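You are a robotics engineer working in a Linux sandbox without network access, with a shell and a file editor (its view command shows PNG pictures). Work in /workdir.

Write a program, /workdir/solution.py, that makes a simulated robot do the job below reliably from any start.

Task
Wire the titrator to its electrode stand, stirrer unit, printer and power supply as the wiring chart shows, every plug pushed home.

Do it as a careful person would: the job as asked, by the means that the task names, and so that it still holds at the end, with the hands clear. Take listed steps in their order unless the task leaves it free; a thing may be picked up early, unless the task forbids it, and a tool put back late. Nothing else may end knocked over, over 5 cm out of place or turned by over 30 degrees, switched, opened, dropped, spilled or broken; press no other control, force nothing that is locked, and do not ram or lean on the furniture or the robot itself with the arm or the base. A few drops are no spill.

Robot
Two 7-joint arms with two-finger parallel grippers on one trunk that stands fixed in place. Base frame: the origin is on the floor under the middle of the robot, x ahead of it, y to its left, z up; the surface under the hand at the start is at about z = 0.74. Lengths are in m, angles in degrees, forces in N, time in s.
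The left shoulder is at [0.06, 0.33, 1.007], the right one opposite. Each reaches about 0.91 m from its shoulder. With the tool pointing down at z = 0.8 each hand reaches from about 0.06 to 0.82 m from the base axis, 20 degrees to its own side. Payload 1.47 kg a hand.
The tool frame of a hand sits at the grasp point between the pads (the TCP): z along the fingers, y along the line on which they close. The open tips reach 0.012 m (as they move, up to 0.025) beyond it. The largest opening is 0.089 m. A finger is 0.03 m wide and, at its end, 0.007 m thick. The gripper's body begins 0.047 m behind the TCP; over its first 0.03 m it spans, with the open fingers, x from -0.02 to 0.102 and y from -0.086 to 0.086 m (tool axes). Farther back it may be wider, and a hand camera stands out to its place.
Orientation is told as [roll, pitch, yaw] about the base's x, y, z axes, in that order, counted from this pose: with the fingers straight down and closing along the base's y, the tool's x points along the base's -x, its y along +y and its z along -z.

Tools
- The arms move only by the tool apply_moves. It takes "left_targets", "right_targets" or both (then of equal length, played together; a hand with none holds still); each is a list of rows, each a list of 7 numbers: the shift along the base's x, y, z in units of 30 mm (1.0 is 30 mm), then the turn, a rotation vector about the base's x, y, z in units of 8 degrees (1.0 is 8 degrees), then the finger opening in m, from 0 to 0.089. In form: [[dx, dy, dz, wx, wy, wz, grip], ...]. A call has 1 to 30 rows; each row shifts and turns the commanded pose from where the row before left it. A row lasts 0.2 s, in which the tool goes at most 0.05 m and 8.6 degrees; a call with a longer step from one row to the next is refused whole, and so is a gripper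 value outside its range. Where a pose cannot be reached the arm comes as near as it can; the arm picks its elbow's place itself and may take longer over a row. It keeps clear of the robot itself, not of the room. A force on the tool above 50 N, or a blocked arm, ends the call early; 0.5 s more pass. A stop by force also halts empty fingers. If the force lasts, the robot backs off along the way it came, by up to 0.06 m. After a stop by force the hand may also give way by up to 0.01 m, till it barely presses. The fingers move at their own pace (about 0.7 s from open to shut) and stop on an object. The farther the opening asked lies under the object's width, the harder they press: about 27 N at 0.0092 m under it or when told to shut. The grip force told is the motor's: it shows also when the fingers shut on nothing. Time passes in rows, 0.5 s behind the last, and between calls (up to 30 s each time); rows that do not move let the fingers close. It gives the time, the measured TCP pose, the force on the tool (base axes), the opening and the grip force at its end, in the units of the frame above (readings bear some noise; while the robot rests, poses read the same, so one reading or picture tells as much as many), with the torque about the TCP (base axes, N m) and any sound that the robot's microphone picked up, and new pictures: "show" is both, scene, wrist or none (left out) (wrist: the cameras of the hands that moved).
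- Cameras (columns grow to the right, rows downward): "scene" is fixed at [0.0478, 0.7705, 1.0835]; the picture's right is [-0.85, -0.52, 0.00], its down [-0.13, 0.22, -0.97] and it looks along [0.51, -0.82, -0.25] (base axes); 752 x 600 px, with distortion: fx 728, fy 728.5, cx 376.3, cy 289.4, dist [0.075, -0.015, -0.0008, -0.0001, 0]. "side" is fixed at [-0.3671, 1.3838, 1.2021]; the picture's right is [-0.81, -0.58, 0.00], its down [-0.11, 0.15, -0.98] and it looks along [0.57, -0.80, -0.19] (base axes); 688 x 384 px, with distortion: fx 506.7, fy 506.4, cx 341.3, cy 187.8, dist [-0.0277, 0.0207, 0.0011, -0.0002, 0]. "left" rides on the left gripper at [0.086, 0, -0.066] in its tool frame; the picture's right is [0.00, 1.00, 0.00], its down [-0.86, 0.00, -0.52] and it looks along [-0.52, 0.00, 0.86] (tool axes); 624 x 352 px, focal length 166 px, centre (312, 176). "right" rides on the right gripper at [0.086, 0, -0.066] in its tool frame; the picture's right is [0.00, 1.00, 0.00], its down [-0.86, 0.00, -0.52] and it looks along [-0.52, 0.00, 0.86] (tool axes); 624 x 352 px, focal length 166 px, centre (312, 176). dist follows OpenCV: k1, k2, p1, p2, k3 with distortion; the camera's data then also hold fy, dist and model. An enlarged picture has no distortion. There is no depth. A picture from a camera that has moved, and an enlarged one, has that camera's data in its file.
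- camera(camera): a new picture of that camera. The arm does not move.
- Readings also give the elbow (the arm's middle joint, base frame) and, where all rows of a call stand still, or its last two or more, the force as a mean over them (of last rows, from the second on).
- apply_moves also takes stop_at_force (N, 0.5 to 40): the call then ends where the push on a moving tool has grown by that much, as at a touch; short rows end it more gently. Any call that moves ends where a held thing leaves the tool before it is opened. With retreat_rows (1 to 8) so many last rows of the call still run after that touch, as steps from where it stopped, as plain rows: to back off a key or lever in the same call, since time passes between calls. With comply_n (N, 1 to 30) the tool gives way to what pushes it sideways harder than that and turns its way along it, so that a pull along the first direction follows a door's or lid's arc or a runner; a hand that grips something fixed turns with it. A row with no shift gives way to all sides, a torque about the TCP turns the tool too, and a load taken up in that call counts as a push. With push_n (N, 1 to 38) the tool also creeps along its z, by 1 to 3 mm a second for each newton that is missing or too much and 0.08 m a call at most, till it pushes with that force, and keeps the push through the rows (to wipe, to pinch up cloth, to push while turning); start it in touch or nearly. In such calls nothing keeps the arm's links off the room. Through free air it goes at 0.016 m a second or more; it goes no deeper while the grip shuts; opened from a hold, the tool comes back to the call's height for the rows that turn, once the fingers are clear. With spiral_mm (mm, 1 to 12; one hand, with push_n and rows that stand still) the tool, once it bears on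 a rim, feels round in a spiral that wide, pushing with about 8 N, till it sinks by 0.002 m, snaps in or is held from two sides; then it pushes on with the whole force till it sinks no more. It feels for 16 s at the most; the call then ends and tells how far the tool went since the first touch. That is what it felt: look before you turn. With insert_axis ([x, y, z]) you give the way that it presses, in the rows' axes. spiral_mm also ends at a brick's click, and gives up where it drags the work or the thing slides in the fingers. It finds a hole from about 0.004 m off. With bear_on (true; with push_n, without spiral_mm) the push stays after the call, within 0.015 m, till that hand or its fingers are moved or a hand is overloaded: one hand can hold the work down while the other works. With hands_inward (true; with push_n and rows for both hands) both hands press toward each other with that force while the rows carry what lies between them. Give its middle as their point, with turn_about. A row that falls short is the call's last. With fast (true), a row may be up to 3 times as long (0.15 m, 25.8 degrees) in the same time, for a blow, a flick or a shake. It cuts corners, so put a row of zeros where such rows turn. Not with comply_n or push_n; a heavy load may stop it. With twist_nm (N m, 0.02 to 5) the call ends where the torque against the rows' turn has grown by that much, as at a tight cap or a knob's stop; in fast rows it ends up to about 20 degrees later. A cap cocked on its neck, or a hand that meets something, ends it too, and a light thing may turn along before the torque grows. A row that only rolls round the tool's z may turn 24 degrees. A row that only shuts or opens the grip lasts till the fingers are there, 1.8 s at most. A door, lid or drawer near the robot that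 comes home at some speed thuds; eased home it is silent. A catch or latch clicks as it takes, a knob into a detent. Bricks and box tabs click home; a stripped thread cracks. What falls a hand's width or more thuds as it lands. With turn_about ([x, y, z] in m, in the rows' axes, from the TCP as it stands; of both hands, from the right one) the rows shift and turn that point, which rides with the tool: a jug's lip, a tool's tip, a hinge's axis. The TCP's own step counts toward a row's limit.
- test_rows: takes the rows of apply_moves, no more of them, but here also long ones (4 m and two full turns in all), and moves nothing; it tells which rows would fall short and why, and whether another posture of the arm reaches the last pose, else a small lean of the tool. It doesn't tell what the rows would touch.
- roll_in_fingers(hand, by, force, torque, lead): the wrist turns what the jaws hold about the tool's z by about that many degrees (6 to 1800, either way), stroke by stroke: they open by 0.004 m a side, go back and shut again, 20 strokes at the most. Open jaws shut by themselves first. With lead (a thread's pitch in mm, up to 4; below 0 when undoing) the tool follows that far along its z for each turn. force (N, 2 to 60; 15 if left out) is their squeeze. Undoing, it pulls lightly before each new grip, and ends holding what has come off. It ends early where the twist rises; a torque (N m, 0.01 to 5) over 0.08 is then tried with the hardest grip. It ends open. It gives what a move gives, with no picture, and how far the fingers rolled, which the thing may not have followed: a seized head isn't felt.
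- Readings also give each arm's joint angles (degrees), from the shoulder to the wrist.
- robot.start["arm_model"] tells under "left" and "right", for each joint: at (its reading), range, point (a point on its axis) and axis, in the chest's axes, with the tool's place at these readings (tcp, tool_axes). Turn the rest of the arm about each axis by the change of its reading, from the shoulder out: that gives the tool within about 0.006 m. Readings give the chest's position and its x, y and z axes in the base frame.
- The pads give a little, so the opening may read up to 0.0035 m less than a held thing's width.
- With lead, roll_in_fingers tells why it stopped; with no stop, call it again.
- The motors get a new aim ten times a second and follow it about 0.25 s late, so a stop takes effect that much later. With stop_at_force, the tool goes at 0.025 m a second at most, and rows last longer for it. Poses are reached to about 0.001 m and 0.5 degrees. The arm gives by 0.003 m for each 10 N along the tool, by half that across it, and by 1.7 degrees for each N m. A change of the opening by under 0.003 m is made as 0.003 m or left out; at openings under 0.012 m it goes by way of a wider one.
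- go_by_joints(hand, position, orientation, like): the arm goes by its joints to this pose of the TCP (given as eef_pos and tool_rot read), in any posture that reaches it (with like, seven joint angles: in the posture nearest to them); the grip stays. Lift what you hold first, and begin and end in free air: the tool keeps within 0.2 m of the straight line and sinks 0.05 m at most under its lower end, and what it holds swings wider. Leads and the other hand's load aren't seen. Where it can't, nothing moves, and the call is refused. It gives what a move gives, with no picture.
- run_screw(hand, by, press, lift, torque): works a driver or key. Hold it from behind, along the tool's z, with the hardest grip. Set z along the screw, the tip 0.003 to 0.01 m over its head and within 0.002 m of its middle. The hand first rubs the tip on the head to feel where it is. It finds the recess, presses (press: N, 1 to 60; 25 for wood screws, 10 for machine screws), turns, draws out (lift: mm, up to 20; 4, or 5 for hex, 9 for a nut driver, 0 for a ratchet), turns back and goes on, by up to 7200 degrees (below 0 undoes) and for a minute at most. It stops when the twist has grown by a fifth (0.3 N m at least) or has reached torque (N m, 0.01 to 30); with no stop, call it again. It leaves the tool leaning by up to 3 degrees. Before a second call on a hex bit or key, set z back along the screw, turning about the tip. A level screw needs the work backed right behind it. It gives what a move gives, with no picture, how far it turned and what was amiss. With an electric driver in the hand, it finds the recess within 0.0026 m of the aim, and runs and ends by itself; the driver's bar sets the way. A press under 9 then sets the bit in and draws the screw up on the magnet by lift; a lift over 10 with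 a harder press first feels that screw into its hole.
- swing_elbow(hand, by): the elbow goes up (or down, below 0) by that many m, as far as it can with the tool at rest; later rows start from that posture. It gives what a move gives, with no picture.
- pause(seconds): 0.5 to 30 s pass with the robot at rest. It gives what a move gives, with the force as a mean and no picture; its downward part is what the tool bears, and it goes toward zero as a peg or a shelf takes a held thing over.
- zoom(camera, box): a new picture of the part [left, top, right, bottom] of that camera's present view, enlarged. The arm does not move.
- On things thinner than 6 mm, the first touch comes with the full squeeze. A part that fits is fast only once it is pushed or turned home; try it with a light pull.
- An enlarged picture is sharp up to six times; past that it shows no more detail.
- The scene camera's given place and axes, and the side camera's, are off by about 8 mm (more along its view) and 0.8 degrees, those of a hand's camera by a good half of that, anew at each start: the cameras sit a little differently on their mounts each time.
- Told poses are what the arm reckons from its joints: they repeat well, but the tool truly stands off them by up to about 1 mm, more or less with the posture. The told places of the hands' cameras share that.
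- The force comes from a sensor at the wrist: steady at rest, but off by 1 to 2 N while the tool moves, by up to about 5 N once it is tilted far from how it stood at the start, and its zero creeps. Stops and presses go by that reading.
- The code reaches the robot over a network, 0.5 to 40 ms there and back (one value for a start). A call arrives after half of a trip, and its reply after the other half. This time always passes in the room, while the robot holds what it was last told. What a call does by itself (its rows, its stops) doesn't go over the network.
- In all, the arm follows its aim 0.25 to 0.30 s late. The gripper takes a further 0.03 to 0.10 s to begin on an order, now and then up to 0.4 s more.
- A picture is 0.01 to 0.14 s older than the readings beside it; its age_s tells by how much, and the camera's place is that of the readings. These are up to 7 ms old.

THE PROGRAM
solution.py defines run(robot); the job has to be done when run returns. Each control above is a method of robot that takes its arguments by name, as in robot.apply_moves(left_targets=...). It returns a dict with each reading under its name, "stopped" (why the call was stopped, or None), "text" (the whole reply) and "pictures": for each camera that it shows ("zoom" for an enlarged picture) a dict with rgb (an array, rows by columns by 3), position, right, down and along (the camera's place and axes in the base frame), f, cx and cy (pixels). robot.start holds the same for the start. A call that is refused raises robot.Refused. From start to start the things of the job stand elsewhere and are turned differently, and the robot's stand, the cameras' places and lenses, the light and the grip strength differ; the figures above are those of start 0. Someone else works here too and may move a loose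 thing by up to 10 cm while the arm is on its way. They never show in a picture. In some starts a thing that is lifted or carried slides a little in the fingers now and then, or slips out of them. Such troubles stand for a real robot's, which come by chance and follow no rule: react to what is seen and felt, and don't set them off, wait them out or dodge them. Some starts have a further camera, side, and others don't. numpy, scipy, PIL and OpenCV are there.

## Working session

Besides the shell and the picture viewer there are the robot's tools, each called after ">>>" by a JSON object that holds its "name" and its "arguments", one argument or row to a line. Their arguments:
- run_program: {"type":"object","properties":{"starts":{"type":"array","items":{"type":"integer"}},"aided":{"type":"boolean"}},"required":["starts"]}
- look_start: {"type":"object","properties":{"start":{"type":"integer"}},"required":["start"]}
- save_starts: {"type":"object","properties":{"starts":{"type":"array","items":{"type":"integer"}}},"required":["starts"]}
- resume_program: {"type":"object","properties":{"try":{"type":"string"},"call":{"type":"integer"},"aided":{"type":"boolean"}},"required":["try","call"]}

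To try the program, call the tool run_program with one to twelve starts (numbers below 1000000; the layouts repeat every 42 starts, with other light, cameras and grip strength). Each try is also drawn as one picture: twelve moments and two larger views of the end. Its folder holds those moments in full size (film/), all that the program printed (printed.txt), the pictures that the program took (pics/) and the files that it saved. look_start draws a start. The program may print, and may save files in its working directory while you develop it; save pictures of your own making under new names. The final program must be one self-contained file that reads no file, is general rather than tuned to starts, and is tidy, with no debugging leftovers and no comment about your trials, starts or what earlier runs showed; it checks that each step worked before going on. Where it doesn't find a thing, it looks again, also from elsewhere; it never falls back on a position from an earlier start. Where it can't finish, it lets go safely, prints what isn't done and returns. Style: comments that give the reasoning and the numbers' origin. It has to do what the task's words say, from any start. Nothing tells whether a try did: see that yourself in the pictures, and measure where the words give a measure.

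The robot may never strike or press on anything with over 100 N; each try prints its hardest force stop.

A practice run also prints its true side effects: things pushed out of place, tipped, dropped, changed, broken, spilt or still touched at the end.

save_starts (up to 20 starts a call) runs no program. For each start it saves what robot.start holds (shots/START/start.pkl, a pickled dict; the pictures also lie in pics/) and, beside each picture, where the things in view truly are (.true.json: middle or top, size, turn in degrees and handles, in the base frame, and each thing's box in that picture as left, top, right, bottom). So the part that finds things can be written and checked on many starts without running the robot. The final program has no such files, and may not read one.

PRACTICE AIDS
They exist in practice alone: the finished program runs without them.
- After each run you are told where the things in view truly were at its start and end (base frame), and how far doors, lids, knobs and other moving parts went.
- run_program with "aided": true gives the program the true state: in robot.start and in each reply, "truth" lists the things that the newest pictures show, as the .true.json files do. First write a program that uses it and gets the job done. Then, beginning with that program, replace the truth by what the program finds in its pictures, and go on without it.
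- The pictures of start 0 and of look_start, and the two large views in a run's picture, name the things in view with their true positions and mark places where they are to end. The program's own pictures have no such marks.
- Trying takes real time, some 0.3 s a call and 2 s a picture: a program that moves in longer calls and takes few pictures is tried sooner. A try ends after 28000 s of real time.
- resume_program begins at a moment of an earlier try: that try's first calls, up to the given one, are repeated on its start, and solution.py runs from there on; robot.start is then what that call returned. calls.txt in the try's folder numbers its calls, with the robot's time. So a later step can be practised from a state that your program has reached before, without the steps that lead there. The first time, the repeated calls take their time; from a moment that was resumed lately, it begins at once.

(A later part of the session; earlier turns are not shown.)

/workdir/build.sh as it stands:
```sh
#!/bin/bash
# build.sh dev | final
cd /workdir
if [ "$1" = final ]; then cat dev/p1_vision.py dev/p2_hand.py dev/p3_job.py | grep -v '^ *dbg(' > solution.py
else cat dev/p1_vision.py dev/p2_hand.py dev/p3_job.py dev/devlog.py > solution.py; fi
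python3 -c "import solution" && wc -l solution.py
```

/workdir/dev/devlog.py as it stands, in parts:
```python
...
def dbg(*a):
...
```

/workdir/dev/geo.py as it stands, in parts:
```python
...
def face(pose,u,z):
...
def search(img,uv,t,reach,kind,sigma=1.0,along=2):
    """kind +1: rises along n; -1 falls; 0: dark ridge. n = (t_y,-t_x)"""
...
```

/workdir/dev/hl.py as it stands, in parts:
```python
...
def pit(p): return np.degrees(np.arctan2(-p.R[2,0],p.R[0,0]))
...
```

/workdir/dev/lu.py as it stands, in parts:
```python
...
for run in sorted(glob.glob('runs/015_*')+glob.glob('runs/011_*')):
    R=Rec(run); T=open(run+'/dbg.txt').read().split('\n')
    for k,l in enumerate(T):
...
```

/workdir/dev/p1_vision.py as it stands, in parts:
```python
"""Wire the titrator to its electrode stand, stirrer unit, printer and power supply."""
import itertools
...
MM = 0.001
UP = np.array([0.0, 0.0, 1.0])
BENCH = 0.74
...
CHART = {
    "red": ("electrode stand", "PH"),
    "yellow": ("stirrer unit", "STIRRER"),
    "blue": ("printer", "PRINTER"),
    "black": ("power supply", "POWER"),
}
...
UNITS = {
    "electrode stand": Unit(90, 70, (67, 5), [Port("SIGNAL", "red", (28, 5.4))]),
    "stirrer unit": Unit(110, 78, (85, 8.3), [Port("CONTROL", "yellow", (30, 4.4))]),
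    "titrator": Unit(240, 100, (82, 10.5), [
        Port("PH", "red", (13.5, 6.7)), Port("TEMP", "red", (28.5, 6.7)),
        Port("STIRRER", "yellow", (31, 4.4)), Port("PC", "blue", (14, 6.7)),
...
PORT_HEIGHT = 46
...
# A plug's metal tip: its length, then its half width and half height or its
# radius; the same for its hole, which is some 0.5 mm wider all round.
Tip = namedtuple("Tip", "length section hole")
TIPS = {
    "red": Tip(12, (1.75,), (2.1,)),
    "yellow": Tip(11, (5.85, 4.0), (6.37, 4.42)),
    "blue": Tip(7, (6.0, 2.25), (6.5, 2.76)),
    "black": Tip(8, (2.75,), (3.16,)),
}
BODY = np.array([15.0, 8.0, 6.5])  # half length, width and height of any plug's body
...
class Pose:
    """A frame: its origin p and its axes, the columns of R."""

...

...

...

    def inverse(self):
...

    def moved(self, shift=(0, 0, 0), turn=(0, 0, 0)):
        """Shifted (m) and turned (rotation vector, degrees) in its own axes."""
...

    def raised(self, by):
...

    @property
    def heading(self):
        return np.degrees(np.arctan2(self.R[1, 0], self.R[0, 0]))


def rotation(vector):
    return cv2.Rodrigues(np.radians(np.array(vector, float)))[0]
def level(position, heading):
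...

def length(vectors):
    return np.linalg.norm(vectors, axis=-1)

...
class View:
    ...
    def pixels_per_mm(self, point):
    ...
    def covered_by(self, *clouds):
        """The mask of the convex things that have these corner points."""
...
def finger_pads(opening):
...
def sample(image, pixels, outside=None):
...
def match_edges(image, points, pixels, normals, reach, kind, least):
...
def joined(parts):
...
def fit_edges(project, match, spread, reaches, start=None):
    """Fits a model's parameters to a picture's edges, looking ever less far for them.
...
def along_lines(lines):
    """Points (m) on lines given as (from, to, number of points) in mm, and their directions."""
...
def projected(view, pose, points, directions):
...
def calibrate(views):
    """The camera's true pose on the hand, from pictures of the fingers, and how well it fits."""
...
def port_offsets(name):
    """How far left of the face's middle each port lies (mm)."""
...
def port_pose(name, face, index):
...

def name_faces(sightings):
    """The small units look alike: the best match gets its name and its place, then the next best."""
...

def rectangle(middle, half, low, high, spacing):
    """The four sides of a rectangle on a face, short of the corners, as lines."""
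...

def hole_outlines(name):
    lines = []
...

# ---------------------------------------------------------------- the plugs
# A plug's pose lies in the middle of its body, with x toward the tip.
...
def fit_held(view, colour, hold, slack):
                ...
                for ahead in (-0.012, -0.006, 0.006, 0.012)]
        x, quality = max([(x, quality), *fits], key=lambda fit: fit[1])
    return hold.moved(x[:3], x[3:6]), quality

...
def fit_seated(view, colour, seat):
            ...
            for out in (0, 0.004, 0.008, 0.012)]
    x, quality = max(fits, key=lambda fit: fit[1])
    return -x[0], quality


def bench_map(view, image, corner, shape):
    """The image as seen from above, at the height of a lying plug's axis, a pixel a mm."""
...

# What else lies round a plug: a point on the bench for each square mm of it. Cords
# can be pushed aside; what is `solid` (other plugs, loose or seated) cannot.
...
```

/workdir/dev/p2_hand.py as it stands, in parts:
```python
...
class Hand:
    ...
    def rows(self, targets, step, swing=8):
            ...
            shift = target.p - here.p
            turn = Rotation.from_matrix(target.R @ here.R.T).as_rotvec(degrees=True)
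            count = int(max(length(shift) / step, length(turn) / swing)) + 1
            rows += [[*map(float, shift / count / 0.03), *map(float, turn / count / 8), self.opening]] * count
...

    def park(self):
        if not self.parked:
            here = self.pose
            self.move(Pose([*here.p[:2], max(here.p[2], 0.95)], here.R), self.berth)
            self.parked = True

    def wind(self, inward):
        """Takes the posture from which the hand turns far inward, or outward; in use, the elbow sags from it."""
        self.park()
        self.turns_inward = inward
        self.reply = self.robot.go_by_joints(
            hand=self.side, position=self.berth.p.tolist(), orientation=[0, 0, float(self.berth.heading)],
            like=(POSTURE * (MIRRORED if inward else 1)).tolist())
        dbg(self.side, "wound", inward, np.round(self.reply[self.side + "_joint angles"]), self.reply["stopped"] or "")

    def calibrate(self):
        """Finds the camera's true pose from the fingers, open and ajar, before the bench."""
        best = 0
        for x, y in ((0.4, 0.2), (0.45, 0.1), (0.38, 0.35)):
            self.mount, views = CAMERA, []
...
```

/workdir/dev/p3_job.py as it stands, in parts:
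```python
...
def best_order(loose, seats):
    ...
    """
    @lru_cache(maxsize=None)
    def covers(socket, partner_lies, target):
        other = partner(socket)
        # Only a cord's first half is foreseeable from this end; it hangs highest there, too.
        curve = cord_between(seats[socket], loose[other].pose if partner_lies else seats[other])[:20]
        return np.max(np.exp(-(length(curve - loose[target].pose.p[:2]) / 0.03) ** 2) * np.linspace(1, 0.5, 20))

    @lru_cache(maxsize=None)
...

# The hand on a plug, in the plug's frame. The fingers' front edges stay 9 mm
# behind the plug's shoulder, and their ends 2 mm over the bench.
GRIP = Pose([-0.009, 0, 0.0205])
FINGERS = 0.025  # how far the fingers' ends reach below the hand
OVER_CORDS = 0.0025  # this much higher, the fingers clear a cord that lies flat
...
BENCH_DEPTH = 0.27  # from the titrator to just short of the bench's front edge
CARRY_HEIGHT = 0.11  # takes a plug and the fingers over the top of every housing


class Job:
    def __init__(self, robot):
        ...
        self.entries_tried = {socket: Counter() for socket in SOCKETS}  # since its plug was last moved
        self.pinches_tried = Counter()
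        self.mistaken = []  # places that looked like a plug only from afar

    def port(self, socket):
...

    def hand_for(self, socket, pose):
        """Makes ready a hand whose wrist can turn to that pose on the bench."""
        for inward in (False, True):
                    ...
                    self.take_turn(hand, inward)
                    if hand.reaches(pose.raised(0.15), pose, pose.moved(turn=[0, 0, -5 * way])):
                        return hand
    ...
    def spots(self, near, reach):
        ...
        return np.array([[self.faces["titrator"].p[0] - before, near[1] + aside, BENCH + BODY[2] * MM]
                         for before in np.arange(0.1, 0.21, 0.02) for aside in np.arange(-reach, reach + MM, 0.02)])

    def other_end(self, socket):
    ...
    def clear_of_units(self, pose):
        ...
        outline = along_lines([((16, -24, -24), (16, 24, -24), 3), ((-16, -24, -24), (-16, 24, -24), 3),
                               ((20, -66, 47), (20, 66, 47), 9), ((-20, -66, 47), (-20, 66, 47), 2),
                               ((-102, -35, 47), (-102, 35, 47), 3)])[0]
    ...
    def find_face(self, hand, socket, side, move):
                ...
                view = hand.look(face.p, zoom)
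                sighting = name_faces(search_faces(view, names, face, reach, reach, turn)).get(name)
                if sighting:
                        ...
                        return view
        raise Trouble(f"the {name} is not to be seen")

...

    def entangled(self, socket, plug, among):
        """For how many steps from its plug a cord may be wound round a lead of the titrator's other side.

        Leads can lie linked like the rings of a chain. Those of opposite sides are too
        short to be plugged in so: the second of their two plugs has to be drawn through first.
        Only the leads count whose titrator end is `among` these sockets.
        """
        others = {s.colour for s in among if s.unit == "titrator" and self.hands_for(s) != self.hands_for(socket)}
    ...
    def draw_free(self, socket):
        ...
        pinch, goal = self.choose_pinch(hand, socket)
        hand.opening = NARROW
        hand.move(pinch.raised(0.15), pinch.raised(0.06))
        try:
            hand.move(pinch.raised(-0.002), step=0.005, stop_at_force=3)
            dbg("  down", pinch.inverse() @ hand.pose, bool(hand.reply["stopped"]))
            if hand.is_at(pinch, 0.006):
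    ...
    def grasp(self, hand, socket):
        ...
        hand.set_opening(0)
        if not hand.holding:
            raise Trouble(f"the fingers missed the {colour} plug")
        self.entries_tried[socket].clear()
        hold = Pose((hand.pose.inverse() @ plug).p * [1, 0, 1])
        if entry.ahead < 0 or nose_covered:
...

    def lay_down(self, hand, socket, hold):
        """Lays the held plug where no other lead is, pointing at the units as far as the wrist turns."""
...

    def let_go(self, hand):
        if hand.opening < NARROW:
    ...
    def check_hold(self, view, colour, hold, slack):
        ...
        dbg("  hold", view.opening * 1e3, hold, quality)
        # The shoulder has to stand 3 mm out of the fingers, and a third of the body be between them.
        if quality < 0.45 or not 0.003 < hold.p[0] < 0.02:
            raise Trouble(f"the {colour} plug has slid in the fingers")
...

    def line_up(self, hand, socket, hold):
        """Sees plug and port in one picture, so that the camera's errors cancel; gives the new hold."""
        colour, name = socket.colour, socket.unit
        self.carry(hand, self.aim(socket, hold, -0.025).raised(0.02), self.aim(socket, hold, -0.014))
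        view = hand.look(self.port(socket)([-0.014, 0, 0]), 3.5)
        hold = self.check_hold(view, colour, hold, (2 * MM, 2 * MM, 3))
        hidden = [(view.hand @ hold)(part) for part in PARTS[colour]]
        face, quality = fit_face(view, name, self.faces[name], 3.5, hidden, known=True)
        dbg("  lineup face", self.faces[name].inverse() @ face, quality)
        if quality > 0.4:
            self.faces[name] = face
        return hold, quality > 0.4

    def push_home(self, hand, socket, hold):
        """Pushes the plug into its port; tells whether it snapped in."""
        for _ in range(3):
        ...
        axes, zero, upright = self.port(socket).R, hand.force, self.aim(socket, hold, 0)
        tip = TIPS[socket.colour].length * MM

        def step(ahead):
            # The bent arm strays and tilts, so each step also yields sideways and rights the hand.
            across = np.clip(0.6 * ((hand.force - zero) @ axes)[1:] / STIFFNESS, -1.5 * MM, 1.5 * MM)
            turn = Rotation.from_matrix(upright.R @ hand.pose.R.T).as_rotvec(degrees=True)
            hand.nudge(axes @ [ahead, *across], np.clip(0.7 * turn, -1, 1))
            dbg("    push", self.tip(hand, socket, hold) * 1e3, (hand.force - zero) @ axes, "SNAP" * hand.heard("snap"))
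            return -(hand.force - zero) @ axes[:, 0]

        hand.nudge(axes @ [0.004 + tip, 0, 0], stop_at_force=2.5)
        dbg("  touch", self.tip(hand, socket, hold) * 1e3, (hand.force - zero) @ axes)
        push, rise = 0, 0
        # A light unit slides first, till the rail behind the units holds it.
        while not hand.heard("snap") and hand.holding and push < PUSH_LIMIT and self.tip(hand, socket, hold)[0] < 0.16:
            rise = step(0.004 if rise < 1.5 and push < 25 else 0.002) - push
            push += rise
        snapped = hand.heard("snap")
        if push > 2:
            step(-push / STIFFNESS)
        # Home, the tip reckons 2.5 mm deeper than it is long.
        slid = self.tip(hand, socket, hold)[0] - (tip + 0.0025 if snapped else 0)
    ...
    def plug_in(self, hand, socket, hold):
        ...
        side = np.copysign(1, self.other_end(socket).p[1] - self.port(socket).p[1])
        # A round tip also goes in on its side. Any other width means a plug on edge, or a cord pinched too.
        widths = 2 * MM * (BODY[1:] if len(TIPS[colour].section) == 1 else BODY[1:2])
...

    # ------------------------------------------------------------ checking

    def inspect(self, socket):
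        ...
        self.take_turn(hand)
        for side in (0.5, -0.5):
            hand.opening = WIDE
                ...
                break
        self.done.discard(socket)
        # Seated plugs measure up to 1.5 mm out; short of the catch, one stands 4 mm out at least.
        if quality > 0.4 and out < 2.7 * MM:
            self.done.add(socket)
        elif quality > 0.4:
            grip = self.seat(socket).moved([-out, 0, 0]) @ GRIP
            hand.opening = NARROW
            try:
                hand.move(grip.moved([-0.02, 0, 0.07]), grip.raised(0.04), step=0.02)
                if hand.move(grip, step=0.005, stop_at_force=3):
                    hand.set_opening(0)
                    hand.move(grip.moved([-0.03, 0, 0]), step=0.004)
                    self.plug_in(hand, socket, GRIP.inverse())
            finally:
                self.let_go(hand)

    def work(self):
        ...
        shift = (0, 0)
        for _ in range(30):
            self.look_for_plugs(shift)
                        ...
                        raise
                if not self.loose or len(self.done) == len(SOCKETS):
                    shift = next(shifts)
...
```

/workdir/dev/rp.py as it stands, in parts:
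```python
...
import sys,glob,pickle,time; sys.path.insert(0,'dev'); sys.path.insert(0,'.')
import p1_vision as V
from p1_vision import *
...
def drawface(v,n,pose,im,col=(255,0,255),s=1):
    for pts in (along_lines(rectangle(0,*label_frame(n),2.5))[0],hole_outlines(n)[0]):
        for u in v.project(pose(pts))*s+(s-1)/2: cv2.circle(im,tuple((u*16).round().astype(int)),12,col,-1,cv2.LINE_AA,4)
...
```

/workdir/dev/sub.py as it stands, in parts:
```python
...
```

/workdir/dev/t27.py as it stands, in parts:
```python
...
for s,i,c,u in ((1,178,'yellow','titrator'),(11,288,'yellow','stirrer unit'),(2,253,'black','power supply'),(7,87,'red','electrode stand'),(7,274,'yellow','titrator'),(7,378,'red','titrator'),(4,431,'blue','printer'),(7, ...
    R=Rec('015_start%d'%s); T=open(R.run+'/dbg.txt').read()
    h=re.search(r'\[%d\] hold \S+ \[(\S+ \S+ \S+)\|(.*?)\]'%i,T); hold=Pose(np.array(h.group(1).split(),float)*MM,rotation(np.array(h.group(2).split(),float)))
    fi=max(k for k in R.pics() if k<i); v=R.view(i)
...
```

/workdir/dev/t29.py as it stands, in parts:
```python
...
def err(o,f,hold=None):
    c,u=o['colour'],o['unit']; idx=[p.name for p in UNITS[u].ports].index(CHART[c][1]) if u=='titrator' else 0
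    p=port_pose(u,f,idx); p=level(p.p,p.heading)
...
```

```bash
cd /workdir && PYTHONPATH=dev python3 - <<'E'
from sub import *
sub(V,'''    "red": Tip(12, (1.75,), (2.1,)),
    "yellow": Tip(11, (5.85, 4.0), (6.37, 4.42)),
    "blue": Tip(7, (6.0, 2.25), (6.5, 2.76)),
    "black": Tip(8, (2.75,), (3.16,)),''','''    "red": Tip(12, (1.75,), (2.05,)),
    "yellow": Tip(11, (5.85, 4.0), (6.23, 4.3)),
    "blue": Tip(7, (6.0, 2.25), (6.31, 2.62)),
    "black": Tip(8, (2.75,), (3.05,)),''')
sub(V,"which is some 0.5 mm wider all round","which is some 0.3 mm wider all round")
block(V,'def hole_outlines(name):','# ---------------------------------------------------------------- the plugs','''def hole_rim(colour, left, spacing):
    """The rim of a hole for plugs of that colour, so many mm to the left on a face, as lines."""
    hole = TIPS[colour].hole
    if len(hole) == 2:
        return rectangle(left, hole[0], -hole[1], hole[1], spacing)
    angles = np.linspace(0, 2 * np.pi, int(36 / spacing), endpoint=False)
    rim = np.c_[0 * angles, left + hole[0] * np.cos(angles), hole[0] * np.sin(angles)]
    return [(point, point + [0, -np.sin(angle), np.cos(angle)], 1) for point, angle in zip(rim, angles)]


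def match_lines(view, image, blocked, pose, lines, reach, kind, least):
    """The edges near those points of a face's lines that nothing hides."""
    pixels, normals = projected(view, pose, *lines)
    free = sample(blocked, pixels[None], outside=1)[0] < 0.1
    return match_edges(image, lines[0][free], pixels[free], normals[free], reach, kind, least)


def at_port_height(pose):
    """Units stand level on the bench: only the arm's and the camera's errors seem to tilt or lift them."""
    return level([*pose.p[:2], BENCH + PORT_HEIGHT * MM], pose.heading)


def fit_face(view, name, guess):
    """Refines a face's pose, up to 2.5 mm wrong, on its printed frame and its holes; gives it and the fit's quality."""
    frame = along_lines(rectangle(0, *label_frame(name), 2.5))
    holes = along_lines([line for port, left in zip(UNITS[name].ports, port_offsets(name))
                         for line in hole_rim(port.fits, left, 3)])
    blocked = cv2.dilate(in_the_way(view, guess.p), np.ones((5, 5))).astype(np.float32)
    image = np.log(view.grey + 10)
    upright = at_port_height(guess)

    def project(x, points):
        return view.project(upright.moved(x[:3], x[3:])(points))

    def match(x, reach):
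        pose = upright.moved(x[:3], x[3:])
        return joined([match_lines(view, image, blocked, pose, frame, reach, "line", 0.025),
                       match_lines(view, image, blocked, pose, holes, reach, "rise", 0.25)])

    reaches = np.geomspace(max(2.5 * view.pixels_per_mm(guess.p), 2), 2, 4)
    x, quality = fit_edges(project, match, [0.01, 0.01, 1.5 * MM, 0.25, 0.25, 5], reaches,
                           start=[0, 0, guess.p[2] - upright.p[2], 0, 0, 0])
    return upright.moved(x[:3], x[3:]), quality


def fit_port(view, colour, guess, plug):
    """Finds a port, within 6 mm of the guess, beyond the held plug; gives its place and the share of its rim found."""
    rim = along_lines(hole_rim(colour, 0, 1))
    hidden = view.covered_by(*map(plug, PARTS[colour]), *map(view.hand, finger_pads(view.opening)))
    blocked = cv2.dilate(hidden, np.ones((5, 5))).astype(np.float32)
    image = np.log(view.grey + 10)
    upright, scale = at_port_height(guess), view.pixels_per_mm(guess.p)
    # A round hole is smaller than the guess may be wrong: try all shifts along the face first.
    shifts = np.stack(np.meshgrid(0, *[np.arange(-6, 6.1, 0.5) * MM] * 2), -1).reshape(-1, 3)
    normals = 0.6 * scale * projected(view, upright, *rim)[1]
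    pixels = view.project(upright(rim[0] + shifts[:, None]))
    contrast = (sample(image, pixels + normals) - sample(image, pixels - normals)).clip(-0.7, 0.7)
    start = shifts[np.argmax((contrast * (sample(blocked, pixels) < 0.1)).sum(1))]

    def match(x, reach):
        return match_lines(view, image, blocked, upright.moved(x), rim, reach, "rise", 0.25)

    # One picture cannot tell the port's depth from its height; both are known to about a mm.
    x, quality = fit_edges(lambda x, points: view.project(upright.moved(x)(points)), match,
                           [1 * MM, 3 * MM, 0.6 * MM], (1.5 * scale, 3, 2), start)
    return upright(x), quality * len(match(x, 2).found) / len(rim[0])


''')
E
sed -i 's/hole_outlines(n)\[0\]/along_lines([l for p,y in zip(UNITS[n].ports,port_offsets(n)) for l in hole_rim(p.fits,y,3)])[0]/' dev/rp.py
cat > dev/t33.py <<'E'
import sys; sys.path.insert(0,'dev')
from t29 import *
E=[];Q=[]
for o in D:
    c,u=o['colour'],o['unit']; idx=[p.name for p in UNITS[u].ports].index(CHART[c][1]) if u=='titrator' else 0
    v=o['view']; g=port_pose(u,o['f0'],idx)
    p,q=fit_port(v,c,g,v.hand@o['hold'])
    E.append(err(o,level(p,g.heading).moved([0,-port_offsets(u)[idx]*MM,0]))); Q.append(q)
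    if q<.55 or abs(E[-1][1])>.9: print(o['tag'],c,u[:3],E[-1],q)
E=np.array(E); print(E.mean(0),E.std(0),np.percentile(Q,[0,5,25,50]))
import re
for s,i,c,u in ((7,87,'red','electrode stand'),(7,108,'red','electrode stand'),(7,274,'yellow','titrator'),(7,378,'red','titrator'),(4,341,'red','titrator'),(9,169,'red','titrator'),(1,178,'yellow','titrator')):
    R=Rec('015_start%d'%s); T=open(R.run+'/dbg.txt').read()
    h=re.search(r'\[%d\] hold \S+ \[(\S+ \S+ \S+)\|(.*?)\]'%i,T); hold=Pose(np.array(h.group(1).split(),float)*MM,rotation(np.array(h.group(2).split(),float)))
    fi=max(k for k in R.pics() if k<i); v=R.view(i); idx=[p.name for p in UNITS[u].ports].index(CHART[c][1]) if u=='titrator' else 0
    f0=tface(R.truth(fi,u)[0])
    f0=name_faces(search_faces(R.view(fi),[u],f0,.03,.03,12))[u].pose; f0,q0=fit_face(R.view(fi),u,f0); g=port_pose(u,f0,idx)
    p,q=fit_port(v,c,g,v.hand@hold); print(s,i,q0,g.inverse()(p)*1e3,q)
E
python3 dev/t33.py
```

```text
15_1:347 yellow sti [ 0.52  0.51 -0.8 ] 0.4375
15_11:215 yellow tit [ 2.81  0.17 -1.19] 0.4583333333333333
15_19:195 blue tit [ 2.67  1.   -1.2 ] 0.8333333333333334
15_19:326 yellow sti [-0.33  0.32 -0.49] 0.3958333333333333
15_2:287 yellow sti [ 1.96 -0.28 -1.27] 0.5416666666666666
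15_3:82 yellow tit [ 2.96  0.53 -1.  ] 0.4791666666666667
15_6:121 yellow tit [ 2.49 -0.04 -0.45] 0.4583333333333333
15_6:157 yellow sti [ 1.7   0.48 -0.19] 0.5416666666666666
15_9:356 yellow sti [ 1.81 -0.28 -0.68] 0.4583333333333333
[ 2.59  0.13 -0.71] [1.11 0.4  0.44] [0.4  0.47 0.78 1.  ]
7 87 1.0 [-1.58 -0.83 -3.28] 0.2727272727272727
7 108 1.0 [-1.13 -0.75 -3.1 ] 0.3281893004115226
7 274 1.0 [-0.04 -2.24 -4.04] 0.0
7 378 0.9965986394557823 [ 0.45  0.15 -2.84] 0.0
4 341 0.9901477832512315 [ 1.04 -1.51 -3.72] 1.0
9 169 0.984251968503937 [ 0.23 -2.29 -3.29] 1.0
1 178 1.0 [ 1.19 -1.73 -3.07] 0.4791666666666667
```

```bash
cd /workdir && cat > dev/t34.py <<'E'
import sys; sys.path.insert(0,'dev')
from hl import *
def fit2(view,colour,hold,slack,margin,starts,thr=0.6):
    roll = rotation([90 if view.opening < (BODY[1] + BODY[2]) * MM else 0, 0, 0])
    def place(x): return view.hand @ hold.moved(x[:3], x[3:6]) @ Pose(R=np.diag([1, 1 + x[6], 1]) @ roll)
    spread = [slack[0], 0.7 * MM, slack[1], 0.3, slack[2], 0.5, 0.05]
    x, quality = fit_plug(view, colour, place, spread, 4)
    if quality < thr and starts:
        fits = [fit_plug(view, colour, place, np.multiply(spread, [2, 1, 2, 1, 5, 1, 1]), 4, [a*MM,0,0,0,p,0,0]) for a,p in starts]
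        x2,q2=max(fits,key=lambda f:f[1])
        if q2>quality+margin: x,quality=x2,q2
    return hold.moved(x[:3], x[3:6]), quality
prev=None; t0=time.time()
for o in D:
    if o['k']==1: prior=Pose(o['prior']); slack=(4*MM,1*MM,2)
    else: prior=prev; slack=(2*MM,2*MM,3)
    tip=[(15+TIPS[o['colour']].length)*MM,0,0]
    res=[fit2(o['view'],o['colour'],prior,slack,*a) for a in ((0,()),(0.15,[(a,0) for a in(-12,-6,6,12)]),(0.15,[(a,p) for a in(-8,0,8) for p in(-30,-12,12,30)]+[(-12,0),(12,0),(-6,0),(6,0)]))]
    prev=res[1][0]
    e=[(r[0](tip)-o['true'](tip))*1e3 for r in res]
    if max(abs(x[2]) for x in e)>2.2 or res[0][1]<0.6:
        print(o['tag'],o['k'],o['colour'][:3],'true',(o['true'].p*1e3).round(0),'%.0f'%pit(o['true']),'|',' | '.join('%.1f %.1f p%.0f q%.2f'%(x[0],x[2],pit(r[0]),r[1]) for x,r in zip(e,res)))
print(time.time()-t0)
E
python3 dev/t34.py
```

```text
15_16:448 1 red true [  2.   1. -16.] 23 | 6.1 0.9 p3 q0.58 | 6.9 -4.7 p17 q1.00 | 6.9 -4.7 p17 q1.00
15_16:453 2 red true [  2.  -1. -16.] 24 | 6.5 -3.8 p18 q1.00 | 6.5 -3.8 p18 q1.00 | 6.5 -3.8 p18 q1.00
15_6:515 3 red true [  7.  -0. -20.] 2 | 1.5 -2.2 p2 q1.00 | 1.5 -2.2 p2 q1.00 | 1.5 -2.2 p2 q1.00
15_7:87 3 red true [ -2.  -1. -17.] -33 | 12.7 -18.6 p-1 q0.62 | 12.7 -18.6 p-1 q0.62 | 12.7 -18.6 p-1 q0.62
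15_7:108 4 red true [ -3.  -1. -17.] -34 | 13.5 -18.2 p-1 q0.62 | 13.5 -18.2 p-1 q0.62 | 13.5 -18.2 p-1 q0.62
15_7:247 3 yel true [ -1.  -1. -18.] -37 | 12.8 -17.1 p-3 q0.74 | 12.8 -17.1 p-3 q0.74 | 12.8 -17.1 p-3 q0.74
15_7:274 4 yel true [ -2.  -0. -18.] -37 | 6.3 -9.9 p-10 q0.88 | 6.3 -9.9 p-10 q0.88 | 6.3 -9.9 p-10 q0.88
15_7:352 3 red true [ -0.  -0. -17.] -32 | 5.3 -10.6 p-8 q0.66 | 5.3 -10.6 p-8 q0.66 | 5.3 -10.6 p-8 q0.66
15_7:378 4 red true [ -0.  -0. -17.] -32 | 3.4 -8.4 p-10 q0.91 | 3.4 -8.4 p-10 q0.91 | 3.4 -8.4 p-10 q0.91
15_7:470 3 yel true [  5.  -1. -18.] -8 | -1.3 2.4 p-9 q1.00 | -1.3 2.4 p-9 q1.00 | -1.3 2.4 p-9 q1.00
15_7:492 4 yel true [  6.  -1. -18.] -4 | -2.2 4.0 p-9 q1.00 | -2.2 4.0 p-9 q1.00 | -2.2 4.0 p-9 q1.00
12.680887222290039
```

```bash
cd /workdir && PYTHONPATH=dev python3 - <<'E'
from sub import *
# ---- vision
sub(V,'''        x, quality = max([(x, quality), *fits], key=lambda fit: fit[1])
    return hold''','''        other, better = max(fits, key=lambda fit: fit[1])
        if better > quality + 0.15:
            x, quality = other, better
    return hold''')
sub(V,'''    x, quality = max(fits, key=lambda fit: fit[1])
    return -x[0], quality
''','''    x, quality = max(fits, key=lambda fit: fit[1])
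    body = view.covered_by(seat.moved(x[:3], x[3:])(PARTS[colour][0])) > 0
    # The outline alone would also fit a plug of another colour. Half of a black one mirrors the light.
    return -x[0], quality * (colour_masks(view)[colour][body].sum() > 0.3 * body.sum())
''')
sub(V,'''# What else lies round a plug''','''def crossings(first, second):
    """Where two cords cross: for each place, after how many steps along either."""
    a, b = np.diff(first, axis=0)[:, None], np.diff(second, axis=0)
    gap = second[:-1] - first[:-1, None]
    s, t = (np.cross(gap, run)[..., 2] / (np.cross(a, b)[..., 2] + 1e-12) for run in (b, a))
    return [(i + s[i, j], j + t[i, j]) for i, j in np.argwhere((0 <= s) & (s < 1) & (0 <= t) & (t < 1))]


def passes_under(view, mask, cord, at):
    """Whether a cord's colour breaks off at a crossing, `at` steps along it."""
    points = np.stack([np.interp(at + np.arange(-1.2, 1.3, 0.1), range(len(cord)), c) for c in cord.T], 1)
    across = np.cross(UP, cord[int(at) + 1] - cord[int(at)]) * np.linspace(-0.7, 0.7, 29)[:, None]
    widths = sample(mask, view.project(points[:, None] + across), outside=0).mean(1)
    dbg("  crossing", at, widths.min() / widths.max())
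    return widths.min() < 0.45 * widths.max()


# What else lies round a plug''')

# ---- hand
block(H,'    def park(self):','    def calibrate(self):','''    def park(self):
        if not self.parked:
            here = self.pose
            # Back as well as up: a stretched arm cannot go straight up.
            self.move(Pose([here.p[0] - 0.04, here.p[1], max(here.p[2], 0.95)], here.R), self.berth)
            self.parked = True
            if not self.is_at(self.berth, 0.03):  # a joint came to its stop on the way
                self.wind(bool(self.turns_inward))

    def wind(self, inward):
        """Takes the posture from which the hand turns far inward, or outward; in use, the elbow sags from it."""
        self.park()
        self.turns_inward = inward
        self.reply = self.robot.go_by_joints(
            hand=self.side, position=self.berth.p.tolist(), orientation=[0, 0, float(self.berth.heading)],
            like=(POSTURE * (MIRRORED if inward else 1)).tolist())
        dbg(self.side, "wound", inward, np.round(self.reply[self.side + "_joint angles"]), self.reply["stopped"] or "")

''')
sub(H,'''            turn = Rotation.from_matrix(target.R @ here.R.T).as_rotvec(degrees=True)
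''','''            turn = turn_between(here, target)
''')
sub(V,'''def length(vectors):''','''def turn_between(first, second):
    """The rotation vector (degrees, base axes) that turns one pose's axes into the other's."""
    return Rotation.from_matrix(second.R @ first.R.T).as_rotvec(degrees=True)


def length(vectors):''')

# ---- job
sub(J,'''    @lru_cache(maxsize=None)
    def disturbs(socket, other):
        if other.colour == socket.colour:
            # Carried past its partner, a plug lays the cord across that one and twists it.
            outward = np.sign(seats[socket].p[1] - seats[other].p[1])
            return 2 * np.clip((0.05 - outward * (seats[socket].p - loose[other].pose.p)[1]) / 0.05, 0, 1.5)
''','''    def outward(socket):
        return np.sign(seats[socket].p[1] - seats[partner(socket)].p[1])

    @lru_cache(maxsize=None)
    def disturbs(socket, other):
        beyond = outward(socket) * (seats[socket].p - loose[other].pose.p)[1]
        if other.colour == socket.colour:
            # Carried past its partner, a plug lays the cord across that one and twists it.
            return 2 * np.clip((0.05 - beyond) / 0.05, 0, 1.5)
        if socket.unit == other.unit and outward(socket) != outward(other) and beyond > -0.03:
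            # Carried past a plug that comes from the titrator's other side, it shuts that one in.
            return 3 * min((beyond + 0.03) / 0.04, 1)
''')
sub(J,'''# The hand on a plug, in the plug's frame. The fingers' front edges stay 9 mm
# behind the plug's shoulder, and their ends 2 mm over the bench.
GRIP = Pose([-0.009, 0, 0.0205])
''','''# The hand on a plug, in the plug's frame. The fingers' links stay 7 mm behind
# the plug's shoulder, and their ends 2 mm over the bench.
GRIP = Pose([-0.011, 0, 0.0205])
LINKS = np.array([0.019, 0, 0.034])  # the links' foremost point, in the hand's frame
''')
sub(J,'''CARRY_HEIGHT = 0.11  # takes a plug and the fingers over the top of every housing
''','''CARRY_HEIGHT = 0.11  # takes a plug and the fingers over the top of every housing
PLUG_SPACING = 0.042  # leaves room for a finger between two plugs
''')
sub(J,'''        self.pinches_tried = Counter()
''','''        self.pinches_tried = Counter()
        self.untwistings = 0
''')
sub(J,'''    def hand_for(self, socket, pose):
        """Makes ready a hand whose wrist can turn to that pose on the bench."""''','''    def hand_for(self, socket, pose, *later):
        """Makes ready a hand whose wrist can turn to that pose on the bench, and that reaches the later ones."""''')
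sub(J,"pose.moved(turn=[0, 0, -5 * way])):","pose.moved(turn=[0, 0, -5 * way]), *later):")
sub(J,'''for before in np.arange(0.1, 0.21, 0.02) for aside in np.arange(-reach, reach + MM, 0.02)])
''','''for before in np.arange(0.09, 0.205, 0.01) for aside in np.arange(-reach, reach + MM, 0.01)])

    def free_spot(self, socket, spots, wanted):
        """For a socket's plug, the one of these places that is near the wanted one and clear of other leads."""
        taken = np.vstack([self.other_end(socket)(np.outer(np.arange(-0.06, 0.03, 0.01), [1, 0, 0])),
                           *(points for colour, points in self.leads.items() if colour != socket.colour)])
        body = np.outer([-0.02, 0, 0.02], [1, 0, 0])
        room = np.array([length(taken[:, None] - spot - body).min(initial=0.03) for spot in spots])
        taut = np.maximum(length(spots - self.other_end(socket).p) - (CORD - 0.1), 0)
        return spots[np.argmax(room - taut - 0.25 * length(spots - wanted))]
''')
sub(J,'''                               ((20, -66, 47), (20, 66, 47), 9),''','''                               ((19, -30, 10), (19, 30, 10), 3), ((-19, -30, 10), (-19, 30, 10), 3),
                               ((20, -66, 47), (20, 66, 47), 9),''')
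block(J,'''                sighting = name_faces(search_faces(view, names, face, reach, reach, turn)).get(name)''','''        raise Trouble(f"the {name} is not to be seen")''','''                # Faces look alike when plugs hide their print, but none stands in another's place.
                sightings = [s for s in search_faces(view, names, face, reach, reach, turn)
                             if not any(overlap(s, other, self.faces[other]) for other in UNITS if other != s.name)]
                sighting = name_faces(sightings).get(name)
                if sighting:
                    pose, quality = fit_face(view, name, sighting.pose)
                    dbg("  face", name, sighting.score, "fit", face.inverse() @ pose, quality)
                    if quality > 0.7:
                        self.faces[name] = pose
                        return view
''')
block(V,'def name_faces(sightings):','def rectangle(','''def overlap(sighting, name, pose):
    """Whether a sighted face lies where that unit stands."""
    return abs(sighting.pose.p[1] - pose.p[1]) < 0.35 * (UNITS[sighting.name].width + UNITS[name].width) * MM


def name_faces(sightings):
    """The small units look alike: the best match gets its name and its place, then the next best."""
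    named = {}
    for new in sorted(sightings, key=lambda sighting: -sighting.score):
        if new.name not in named and not any(overlap(new, old.name, old.pose) for old in named.values()):
            named[new.name] = new
    return named


''')
sub(J,'''    def entangled(self, socket, plug, among):
        """For how many steps from its plug a cord may be wound round a lead of the titrator's other side.

        Leads can lie linked like the rings of a chain. Those of opposite sides are too
        short to be plugged in so: the second of their two plugs has to be drawn through first.
        Only the leads count whose titrator end is `among` these sockets.
        """''','''    def uppermost(self, pair):
        """For each place where two plugs' cords cross, from the plugs on, the socket of the upper one."""
        def inner_crossings(cords):
            return crossings(*(cord[:28] for cord in cords))  # farther on is the loop's other end

        plugs = [self.loose[socket] for socket in pair]
        places = inner_crossings(plug.cord for plug in plugs)
        if not places:
            return []
        hand = self.hands_for(pair[0])[0]
        self.take_turn(hand)
        middle = (plugs[0].cord[int(places[-1][0])] + (plugs[0].pose.p + plugs[1].pose.p) / 2) / 2
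        view, masks = self.look_down_on(hand, middle, 2.6)
        cords = [trace_cord(view, socket.colour, masks, plug.pose, 28) for socket, plug in zip(pair, plugs)]
        k = int(pair[0].colour == "black")  # a gap shows best in a bright cord
        return [pair[1 - k if passes_under(view, masks[pair[k].colour], cords[k], place[k]) else k]
                for place in inner_crossings(cords)]

    def untwisting_move(self):
        """The next move toward parting two linked leads, as a socket and a pose for its plug, or None.

        Leads can lie linked like the rings of a chain, and those of the titrator's opposite sides
        are too short to be plugged in so. Seen from their inner plugs, the cords are twisted
        once round: lifting the plug of the upper cord over the other undoes half of that turn.
        """
        if self.untwistings >= 7 or any(socket.unit == "titrator" for socket in self.done):
            return None
        inner = [socket for socket in self.loose if socket.unit == "titrator"]
        for pair in itertools.product(*([s for s in inner if self.hands_for(s)[0] is hand] for hand in self.hands)):
            uppers = self.uppermost(pair)
            swapped = self.loose[pair[0]].pose.p[1] < self.loose[pair[1]].pose.p[1]
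            dbg("  uppers", *uppers, "swapped", swapped) if uppers else None
            if len(set(uppers[:2])) == 2 or (len(uppers) == 1 and swapped):
                self.untwistings += 1
                socket, lower = uppers[0], pair[pair[0] == uppers[0]]
                passed = self.loose[lower].pose
                way, gap = np.sign(passed.p[1] - self.loose[socket].pose.p[1]), PLUG_SPACING
                # Both plugs will pass beyond the lower one's place, so its lead's other end makes room first.
                if not swapped and partner(lower) in self.loose:
                    if way * (self.other_end(lower).p - passed.p)[1] < 2.5 * PLUG_SPACING:
                        socket, gap = partner(lower), 3 * PLUG_SPACING
                spots = self.spots(passed.p + [0, way * (gap + 0.03), 0], 0.03)
                spot = self.free_spot(socket, spots, passed.p + [0, way * gap, 0])
                return socket, level(spot, np.clip(passed.heading, -25, 25))
        return None

    def entangled(self, socket, plug, among):
        """For how many steps from its plug a cord may be wound round a lead of the titrator's other side.

        Lifted over such a lead, the plug might link the two: it has to be drawn through first.
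        Only the leads count whose titrator end is `among` these sockets.
        """''')
sub(J,'''            hand.move(pinch.raised(-0.002), step=0.005, stop_at_force=3)
''','''            if hand.move(pinch.raised(0.004), step=0.005, stop_at_force=3):
                hand.nudge(-0.006 * UP, stop_at_force=3)
''')
sub(J,'''        if not hand.holding:
            raise Trouble(f"the fingers missed the {colour} plug")
        self.entries_tried[socket].clear()
''','''        dbg("  width", hand.width * 1e3, Pose((hand.pose.inverse() @ plug).p * [1, 0, 1]))
        # Any width but the plug's own, flat or on its side, means a plug on edge or a cord pinched too.
        if min(abs(hand.width - 2 * MM * BODY[1:])) > 0.8 * MM:
            raise Trouble(f"the {colour} plug is not squarely in the fingers")
        self.entries_tried[socket].clear()
''')
block(J,'    def lay_down(self, hand, socket, hold):','    def let_go(','''    def lay_down(self, hand, hold, pose):
        """Brings the held plug to that pose on the bench, over whatever lies between."""
        target = pose @ hold.inverse()
        dbg("  lay down", pose)
        height = max(hand.pose.p[2], target.p[2] + 0.07)
        hand.move(Pose([*hand.pose.p[:2], height], hand.pose.R), step=0.012, stop_at_force=TUG_LIMIT)
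        hand.move(Pose([*target.p[:2], height], target.R), step=0.012, stop_at_force=TUG_LIMIT)
        # Let go of just over the bench, a plug on its side is turned flat by its twisted cord.
        above = 0.015 if hand.on_its_side else 0
        hand.move(Pose([*hand.pose.p[:2], target.p[2] + above], hand.pose.R), step=0.008, stop_at_force=TUG_LIMIT)

''')
sub(H,'''    @property
    def force(self):''','''    @property
    def on_its_side(self):
        return self.width < (BODY[1] + BODY[2]) * MM

    @property
    def force(self):''')
sub(J,'''        # The shoulder has to stand 3 mm out of the fingers, and a third of the body be between them.
        if quality < 0.45 or not 0.003 < hold.p[0] < 0.02:''','''        # The links have to stay behind the plug's shoulder, and a third of its body between the fingers.
        if quality < 0.45 or hold.inverse()(LINKS)[0] > (BODY[0] - 0.5) * MM or hold.p[0] > 0.02:''')
block(J,'    def line_up(self','    def push_home(','''    def line_up(self, hand, socket, hold):
        """Sees plug and port in one picture, so that the camera's errors cancel; gives the hold and if that worked."""
        colour, name = socket.colour, socket.unit
        # A little too low, the tip leaves the hole in view.
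        self.carry(hand, self.aim(socket, hold, -0.025).raised(0.02), self.aim(socket, hold, -0.014).raised(-0.004))
        view = hand.look(hand.pose(hold([BODY[0] * MM, 0, 0])), 3.2)
        hold = self.check_hold(view, colour, hold, (2 * MM, 2 * MM, 3))
        guess = self.port(socket)
        place, quality = fit_port(view, colour, guess, view.hand @ hold)
        dbg("  lineup face", Pose(guess.inverse()(place)), quality)
        if quality > 0.4:
            self.faces[name] = level(self.faces[name].p + place - guess.p, guess.heading)
        return hold, quality > 0.4

''')
block(J,'''        tip = TIPS[socket.colour].length * MM

        def step(ahead):''','''        # Home, the tip reckons''','''        tip = TIPS[socket.colour].length * MM
        hand.nudge(axes @ [0.004 + tip, 0, 0], stop_at_force=2.5)
        dbg("  touch", self.tip(hand, socket, hold) * 1e3, (hand.force - zero) @ axes)
        told, push, rise = hand.pose, 0, 0
        # A light unit slides first, till the rail behind the units holds it.
        while not hand.heard("snap") and hand.holding and push < PUSH_LIMIT and self.tip(hand, socket, hold)[0] < 0.16:
            # The bent arm strays and tilts, so each step also yields sideways and rights the hand.
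            across = np.clip(0.6 * ((hand.force - zero) @ axes)[1:] / STIFFNESS, -1.5 * MM, 1.5 * MM)
            shift = axes @ [0.004 if rise < 1.5 and push < 25 else 0.002, *across]
            turn = np.clip(0.7 * turn_between(hand.pose, upright), -1, 1)
            told = Pose(told.p + shift, rotation(turn) @ told.R) if hand.nudge(shift, turn) else hand.pose
            dbg("    push", self.tip(hand, socket, hold) * 1e3, (hand.force - zero) @ axes, "SNAP" * hand.heard("snap"))
            rise = -(hand.force - zero) @ axes[:, 0] - push
            push += rise
        snapped = hand.heard("snap")
        # Told to be where it is, the arm unbends without moving the plug.
        hand.nudge(hand.pose.p - told.p, turn_between(told, hand.pose))
        dbg("    eased", self.tip(hand, socket, hold) * 1e3, (hand.force - zero) @ axes)
''')
block(J,'''        # A round tip also goes in on its side. Any''','''    # ------------------------------------------------------------ checking''','''        try:
            if hand.on_its_side and len(TIPS[colour].section) == 2:  # a round tip goes in either way
                raise Trouble(f"the {colour} plug lies on its side")
            if not hand.reaches(hand.pose.raised(CARRY_HEIGHT), self.aim(socket, hold, 0.03)):
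                raise Trouble(f"the {colour} plug has to be taken anew")
            self.carry(hand, hand.pose.raised(CARRY_HEIGHT))
            hold = self.check_hold(hand.look(hand.pose(hold.p), 4), colour, hold, (4 * MM, 1 * MM, 2))
            # A plug that lay on a cord is held askew, and its pitch is then hard to tell from its depth.
            if abs(hold.R[2, 0]) > np.sin(np.radians(5)) and self.failures[socket] % 2 == 0:
                raise Trouble(f"the {colour} plug is tilted in the fingers")
            for _ in range(2):
                self.find_face(hand, socket, side, lambda pose: self.carry(hand, pose))
                hold, seen = self.line_up(hand, socket, hold)
                if seen and self.push_home(hand, socket, hold):
                    self.done.add(socket)
                    return
                hand.move(Pose(hand.pose.p - 0.03 * self.port(socket).R[:, 0], hand.pose.R), step=0.004)
                self.carry(hand, hand.pose.raised(0.03))
                if seen:  # a push that misses turns the plug in the fingers
                    break
            raise Trouble(f"the {colour} plug does not go home")
        finally:
            if hand.holding and socket not in self.done:
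                spot = self.free_spot(socket, self.spots(hand.pose(hold.p), 0.08), self.seat(socket)([-0.1, 0, 0]))
                self.lay_down(hand, hold, Pose(spot))

    def take(self, socket, goal=None):
        """Takes a socket's plug off the bench and plugs it in, or lays it at the goal."""
        plug = self.loose[socket]
        dbg("CONNECT", socket, plug.pose, "failures", self.failures[socket], "wound", self.entangled(socket, plug, self.done), "goal", goal)
        try:
            # The crossing may be a harmless one, so it is given up on after a few tugs.
            wound = self.entangled(socket, plug, self.done) and self.failures[socket] % 6 < 4
            if wound or sum(self.entries_tried[socket].values()) >= 2:
                raise Hemmed(f"the {socket.colour} plug lies badly")
            hand = self.hand_for(socket, plug.pose @ GRIP, *([(goal @ GRIP).raised(0.07)] if goal else []))
            try:
                hold = self.grasp(hand, socket)
                if goal:
                    self.lay_down(hand, hold, goal)
                else:
                    self.plug_in(hand, socket, hold)
            finally:
                self.let_go(hand)
        except Hemmed:
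            self.draw_free(socket)
            raise

    def next_socket(self):
        order = best_order(self.loose, {socket: self.seat(socket) for socket in SOCKETS})
        # A plug that is entangled or keeps failing waits: moving the others may free it.
        return min(order, key=lambda s: (self.failures[s] // 3, self.entangled(s, self.loose[s], self.done) > 0))

''')
block(J,'''        for side in (0.5, -0.5):''','''            hand.opening = NARROW
            try:
                hand.move(grip.moved''','''        self.done.discard(socket)
        gaps = []
        for side in (0.5, -0.5, 1):
            hand.opening = WIDE
            view = self.find_face(hand, socket, side, hand.move)
            out, quality = fit_seated(view, socket.colour, self.seat(socket))
            dbg("  inspect", socket, out * 1e3, quality)
            # Seated plugs measure up to 1.5 mm out; short of the catch, one stands 4 mm out at least.
            if quality > 0.4 and out < 2.7 * MM:
                self.done.add(socket)
                return
            gaps += [out] * (quality > 0.3)
        if len(gaps) >= 2:
            grip = self.seat(socket).moved([-np.median(gaps), 0, 0]) @ GRIP
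''')
block(J,'''        for _ in range(30):''','''                if not self.loose or len(self.done)''','''        for _ in range(36):  # eight plugs, and four times as much for mishaps
            self.look_for_plugs(shift)
            shift, socket = (0, 0), None
            try:
                if self.loose:
                    socket, goal = self.untwisting_move() or (self.next_socket(), None)
                    self.take(socket, goal)
''')
E
sed -i 's/^            dbg("  uppers", \*uppers, "swapped", swapped) if uppers else None/            dbg("  uppers", *uppers, "swapped", swapped)/' dev/p3_job.py
sed -i 's/^import p1_vision as V$/import p1_vision as V; V.dbg=lambda *a:None/' dev/rp.py
./build.sh dev; sed -n '/def push_home/,/def plug_in/p;/def inspect/,$p' dev/p3_job.py
```

```text
1667 solution.py
    def push_home(self, hand, socket, hold):
        """Pushes the plug into its port; tells whether it snapped in."""
        for _ in range(3):
            hand.move(self.aim(socket, hold, -0.004), step=0.004, stop_at_force=TUG_LIMIT)
            if length(self.tip(hand, socket, hold)[1:]) < 0.5 * MM:
                break
        axes, zero, upright = self.port(socket).R, hand.force, self.aim(socket, hold, 0)
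        tip = TIPS[socket.colour].length * MM
        hand.nudge(axes @ [0.004 + tip, 0, 0], stop_at_force=2.5)
        dbg("  touch", self.tip(hand, socket, hold) * 1e3, (hand.force - zero) @ axes)
        told, push, rise = hand.pose, 0, 0
        # A light unit slides first, till the rail behind the units holds it.
        while not hand.heard("snap") and hand.holding and push < PUSH_LIMIT and self.tip(hand, socket, hold)[0] < 0.16:
            # The bent arm strays and tilts, so each step also yields sideways and rights the hand.
            across = np.clip(0.6 * ((hand.force - zero) @ axes)[1:] / STIFFNESS, -1.5 * MM, 1.5 * MM)
            shift = axes @ [0.004 if rise < 1.5 and push < 25 else 0.002, *across]
            turn = np.clip(0.7 * turn_between(hand.pose, upright), -1, 1)
            told = Pose(told.p + shift, rotation(turn) @ told.R) if hand.nudge(shift, turn) else hand.pose
            dbg("    push", self.tip(hand, socket, hold) * 1e3, (hand.force - zero) @ axes, "SNAP" * hand.heard("snap"))
            rise = -(hand.force - zero) @ axes[:, 0] - push
            push += rise
        snapped = hand.heard("snap")
        # Told to be where it is, the arm unbends without moving the plug.
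        hand.nudge(hand.pose.p - told.p, turn_between(told, hand.pose))
        dbg("    eased", self.tip(hand, socket, hold) * 1e3, (hand.force - zero) @ axes)
        # Home, the tip reckons 2.5 mm deeper than it is long.
        slid = self.tip(hand, socket, hold)[0] - (tip + 0.0025 if snapped else 0)
        dbg("  pushed", snapped, push, "slid", slid * 1e3)
        self.faces[socket.unit] = self.faces[socket.unit].moved([max(slid, 0), 0, 0])
        return snapped

    def plug_in(self, hand, socket, hold):
    def inspect(self, socket):
        """Looks whether a socket's plug is home; if it stands part way out, plugs it in anew."""
        hand = self.hands_for(socket)[0]
        self.take_turn(hand)
        self.done.discard(socket)
        gaps = []
        for side in (0.5, -0.5, 1):
            hand.opening = WIDE
            view = self.find_face(hand, socket, side, hand.move)
            out, quality = fit_seated(view, socket.colour, self.seat(socket))
            dbg("  inspect", socket, out * 1e3, quality)
            # Seated plugs measure up to 1.5 mm out; short of the catch, one stands 4 mm out at least.
            if quality > 0.4 and out < 2.7 * MM:
                self.done.add(socket)
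                return
            gaps += [out] * (quality > 0.3)
        if len(gaps) >= 2:
            grip = self.seat(socket).moved([-np.median(gaps), 0, 0]) @ GRIP
            hand.opening = NARROW
            try:
                hand.move(grip.moved([-0.02, 0, 0.07]), grip.raised(0.04), step=0.02)
                if hand.move(grip, step=0.005, stop_at_force=3):
                    hand.set_opening(0)
                    hand.move(grip.moved([-0.03, 0, 0]), step=0.004)
                    self.plug_in(hand, socket, GRIP.inverse())
            finally:
                self.let_go(hand)

    def work(self):
        self.survey()
        shifts = itertools.cycle([(-0.03, 0.12), (0.04, -0.06), (-0.06, 0.04)])
        shift = (0, 0)
        for _ in range(36):  # eight plugs, and four times as much for mishaps
            self.look_for_plugs(shift)
            shift, socket = (0, 0), None
            try:
                if self.loose:
                    socket, goal = self.untwisting_move() or (self.next_socket(), None)
                    self.take(socket, goal)
                if not self.loose or len(self.done) == len(SOCKETS):
                    shift = next(shifts)
                    for socket in sorted(SOCKETS, key=lambda s: (self.hands_for(s)[0].side, self.port(s).p[1])):
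                        self.inspect(socket)
                    if len(self.done) == len(SOCKETS):
                        return
            except Trouble as trouble:
                dbg("TROUBLE", trouble)
                self.failures[socket] += 1


def run(robot):
    job = Job(robot)
    try:
        job.work()
    except (Trouble, robot.Refused) as trouble:
        print("Stopped:", trouble)
    for hand in job.hands:
        hand.park()
    for socket in SOCKETS:
        if socket not in job.done:
            print(f"Not done: the {socket.colour} lead is not plugged into the {socket.unit}.")
```

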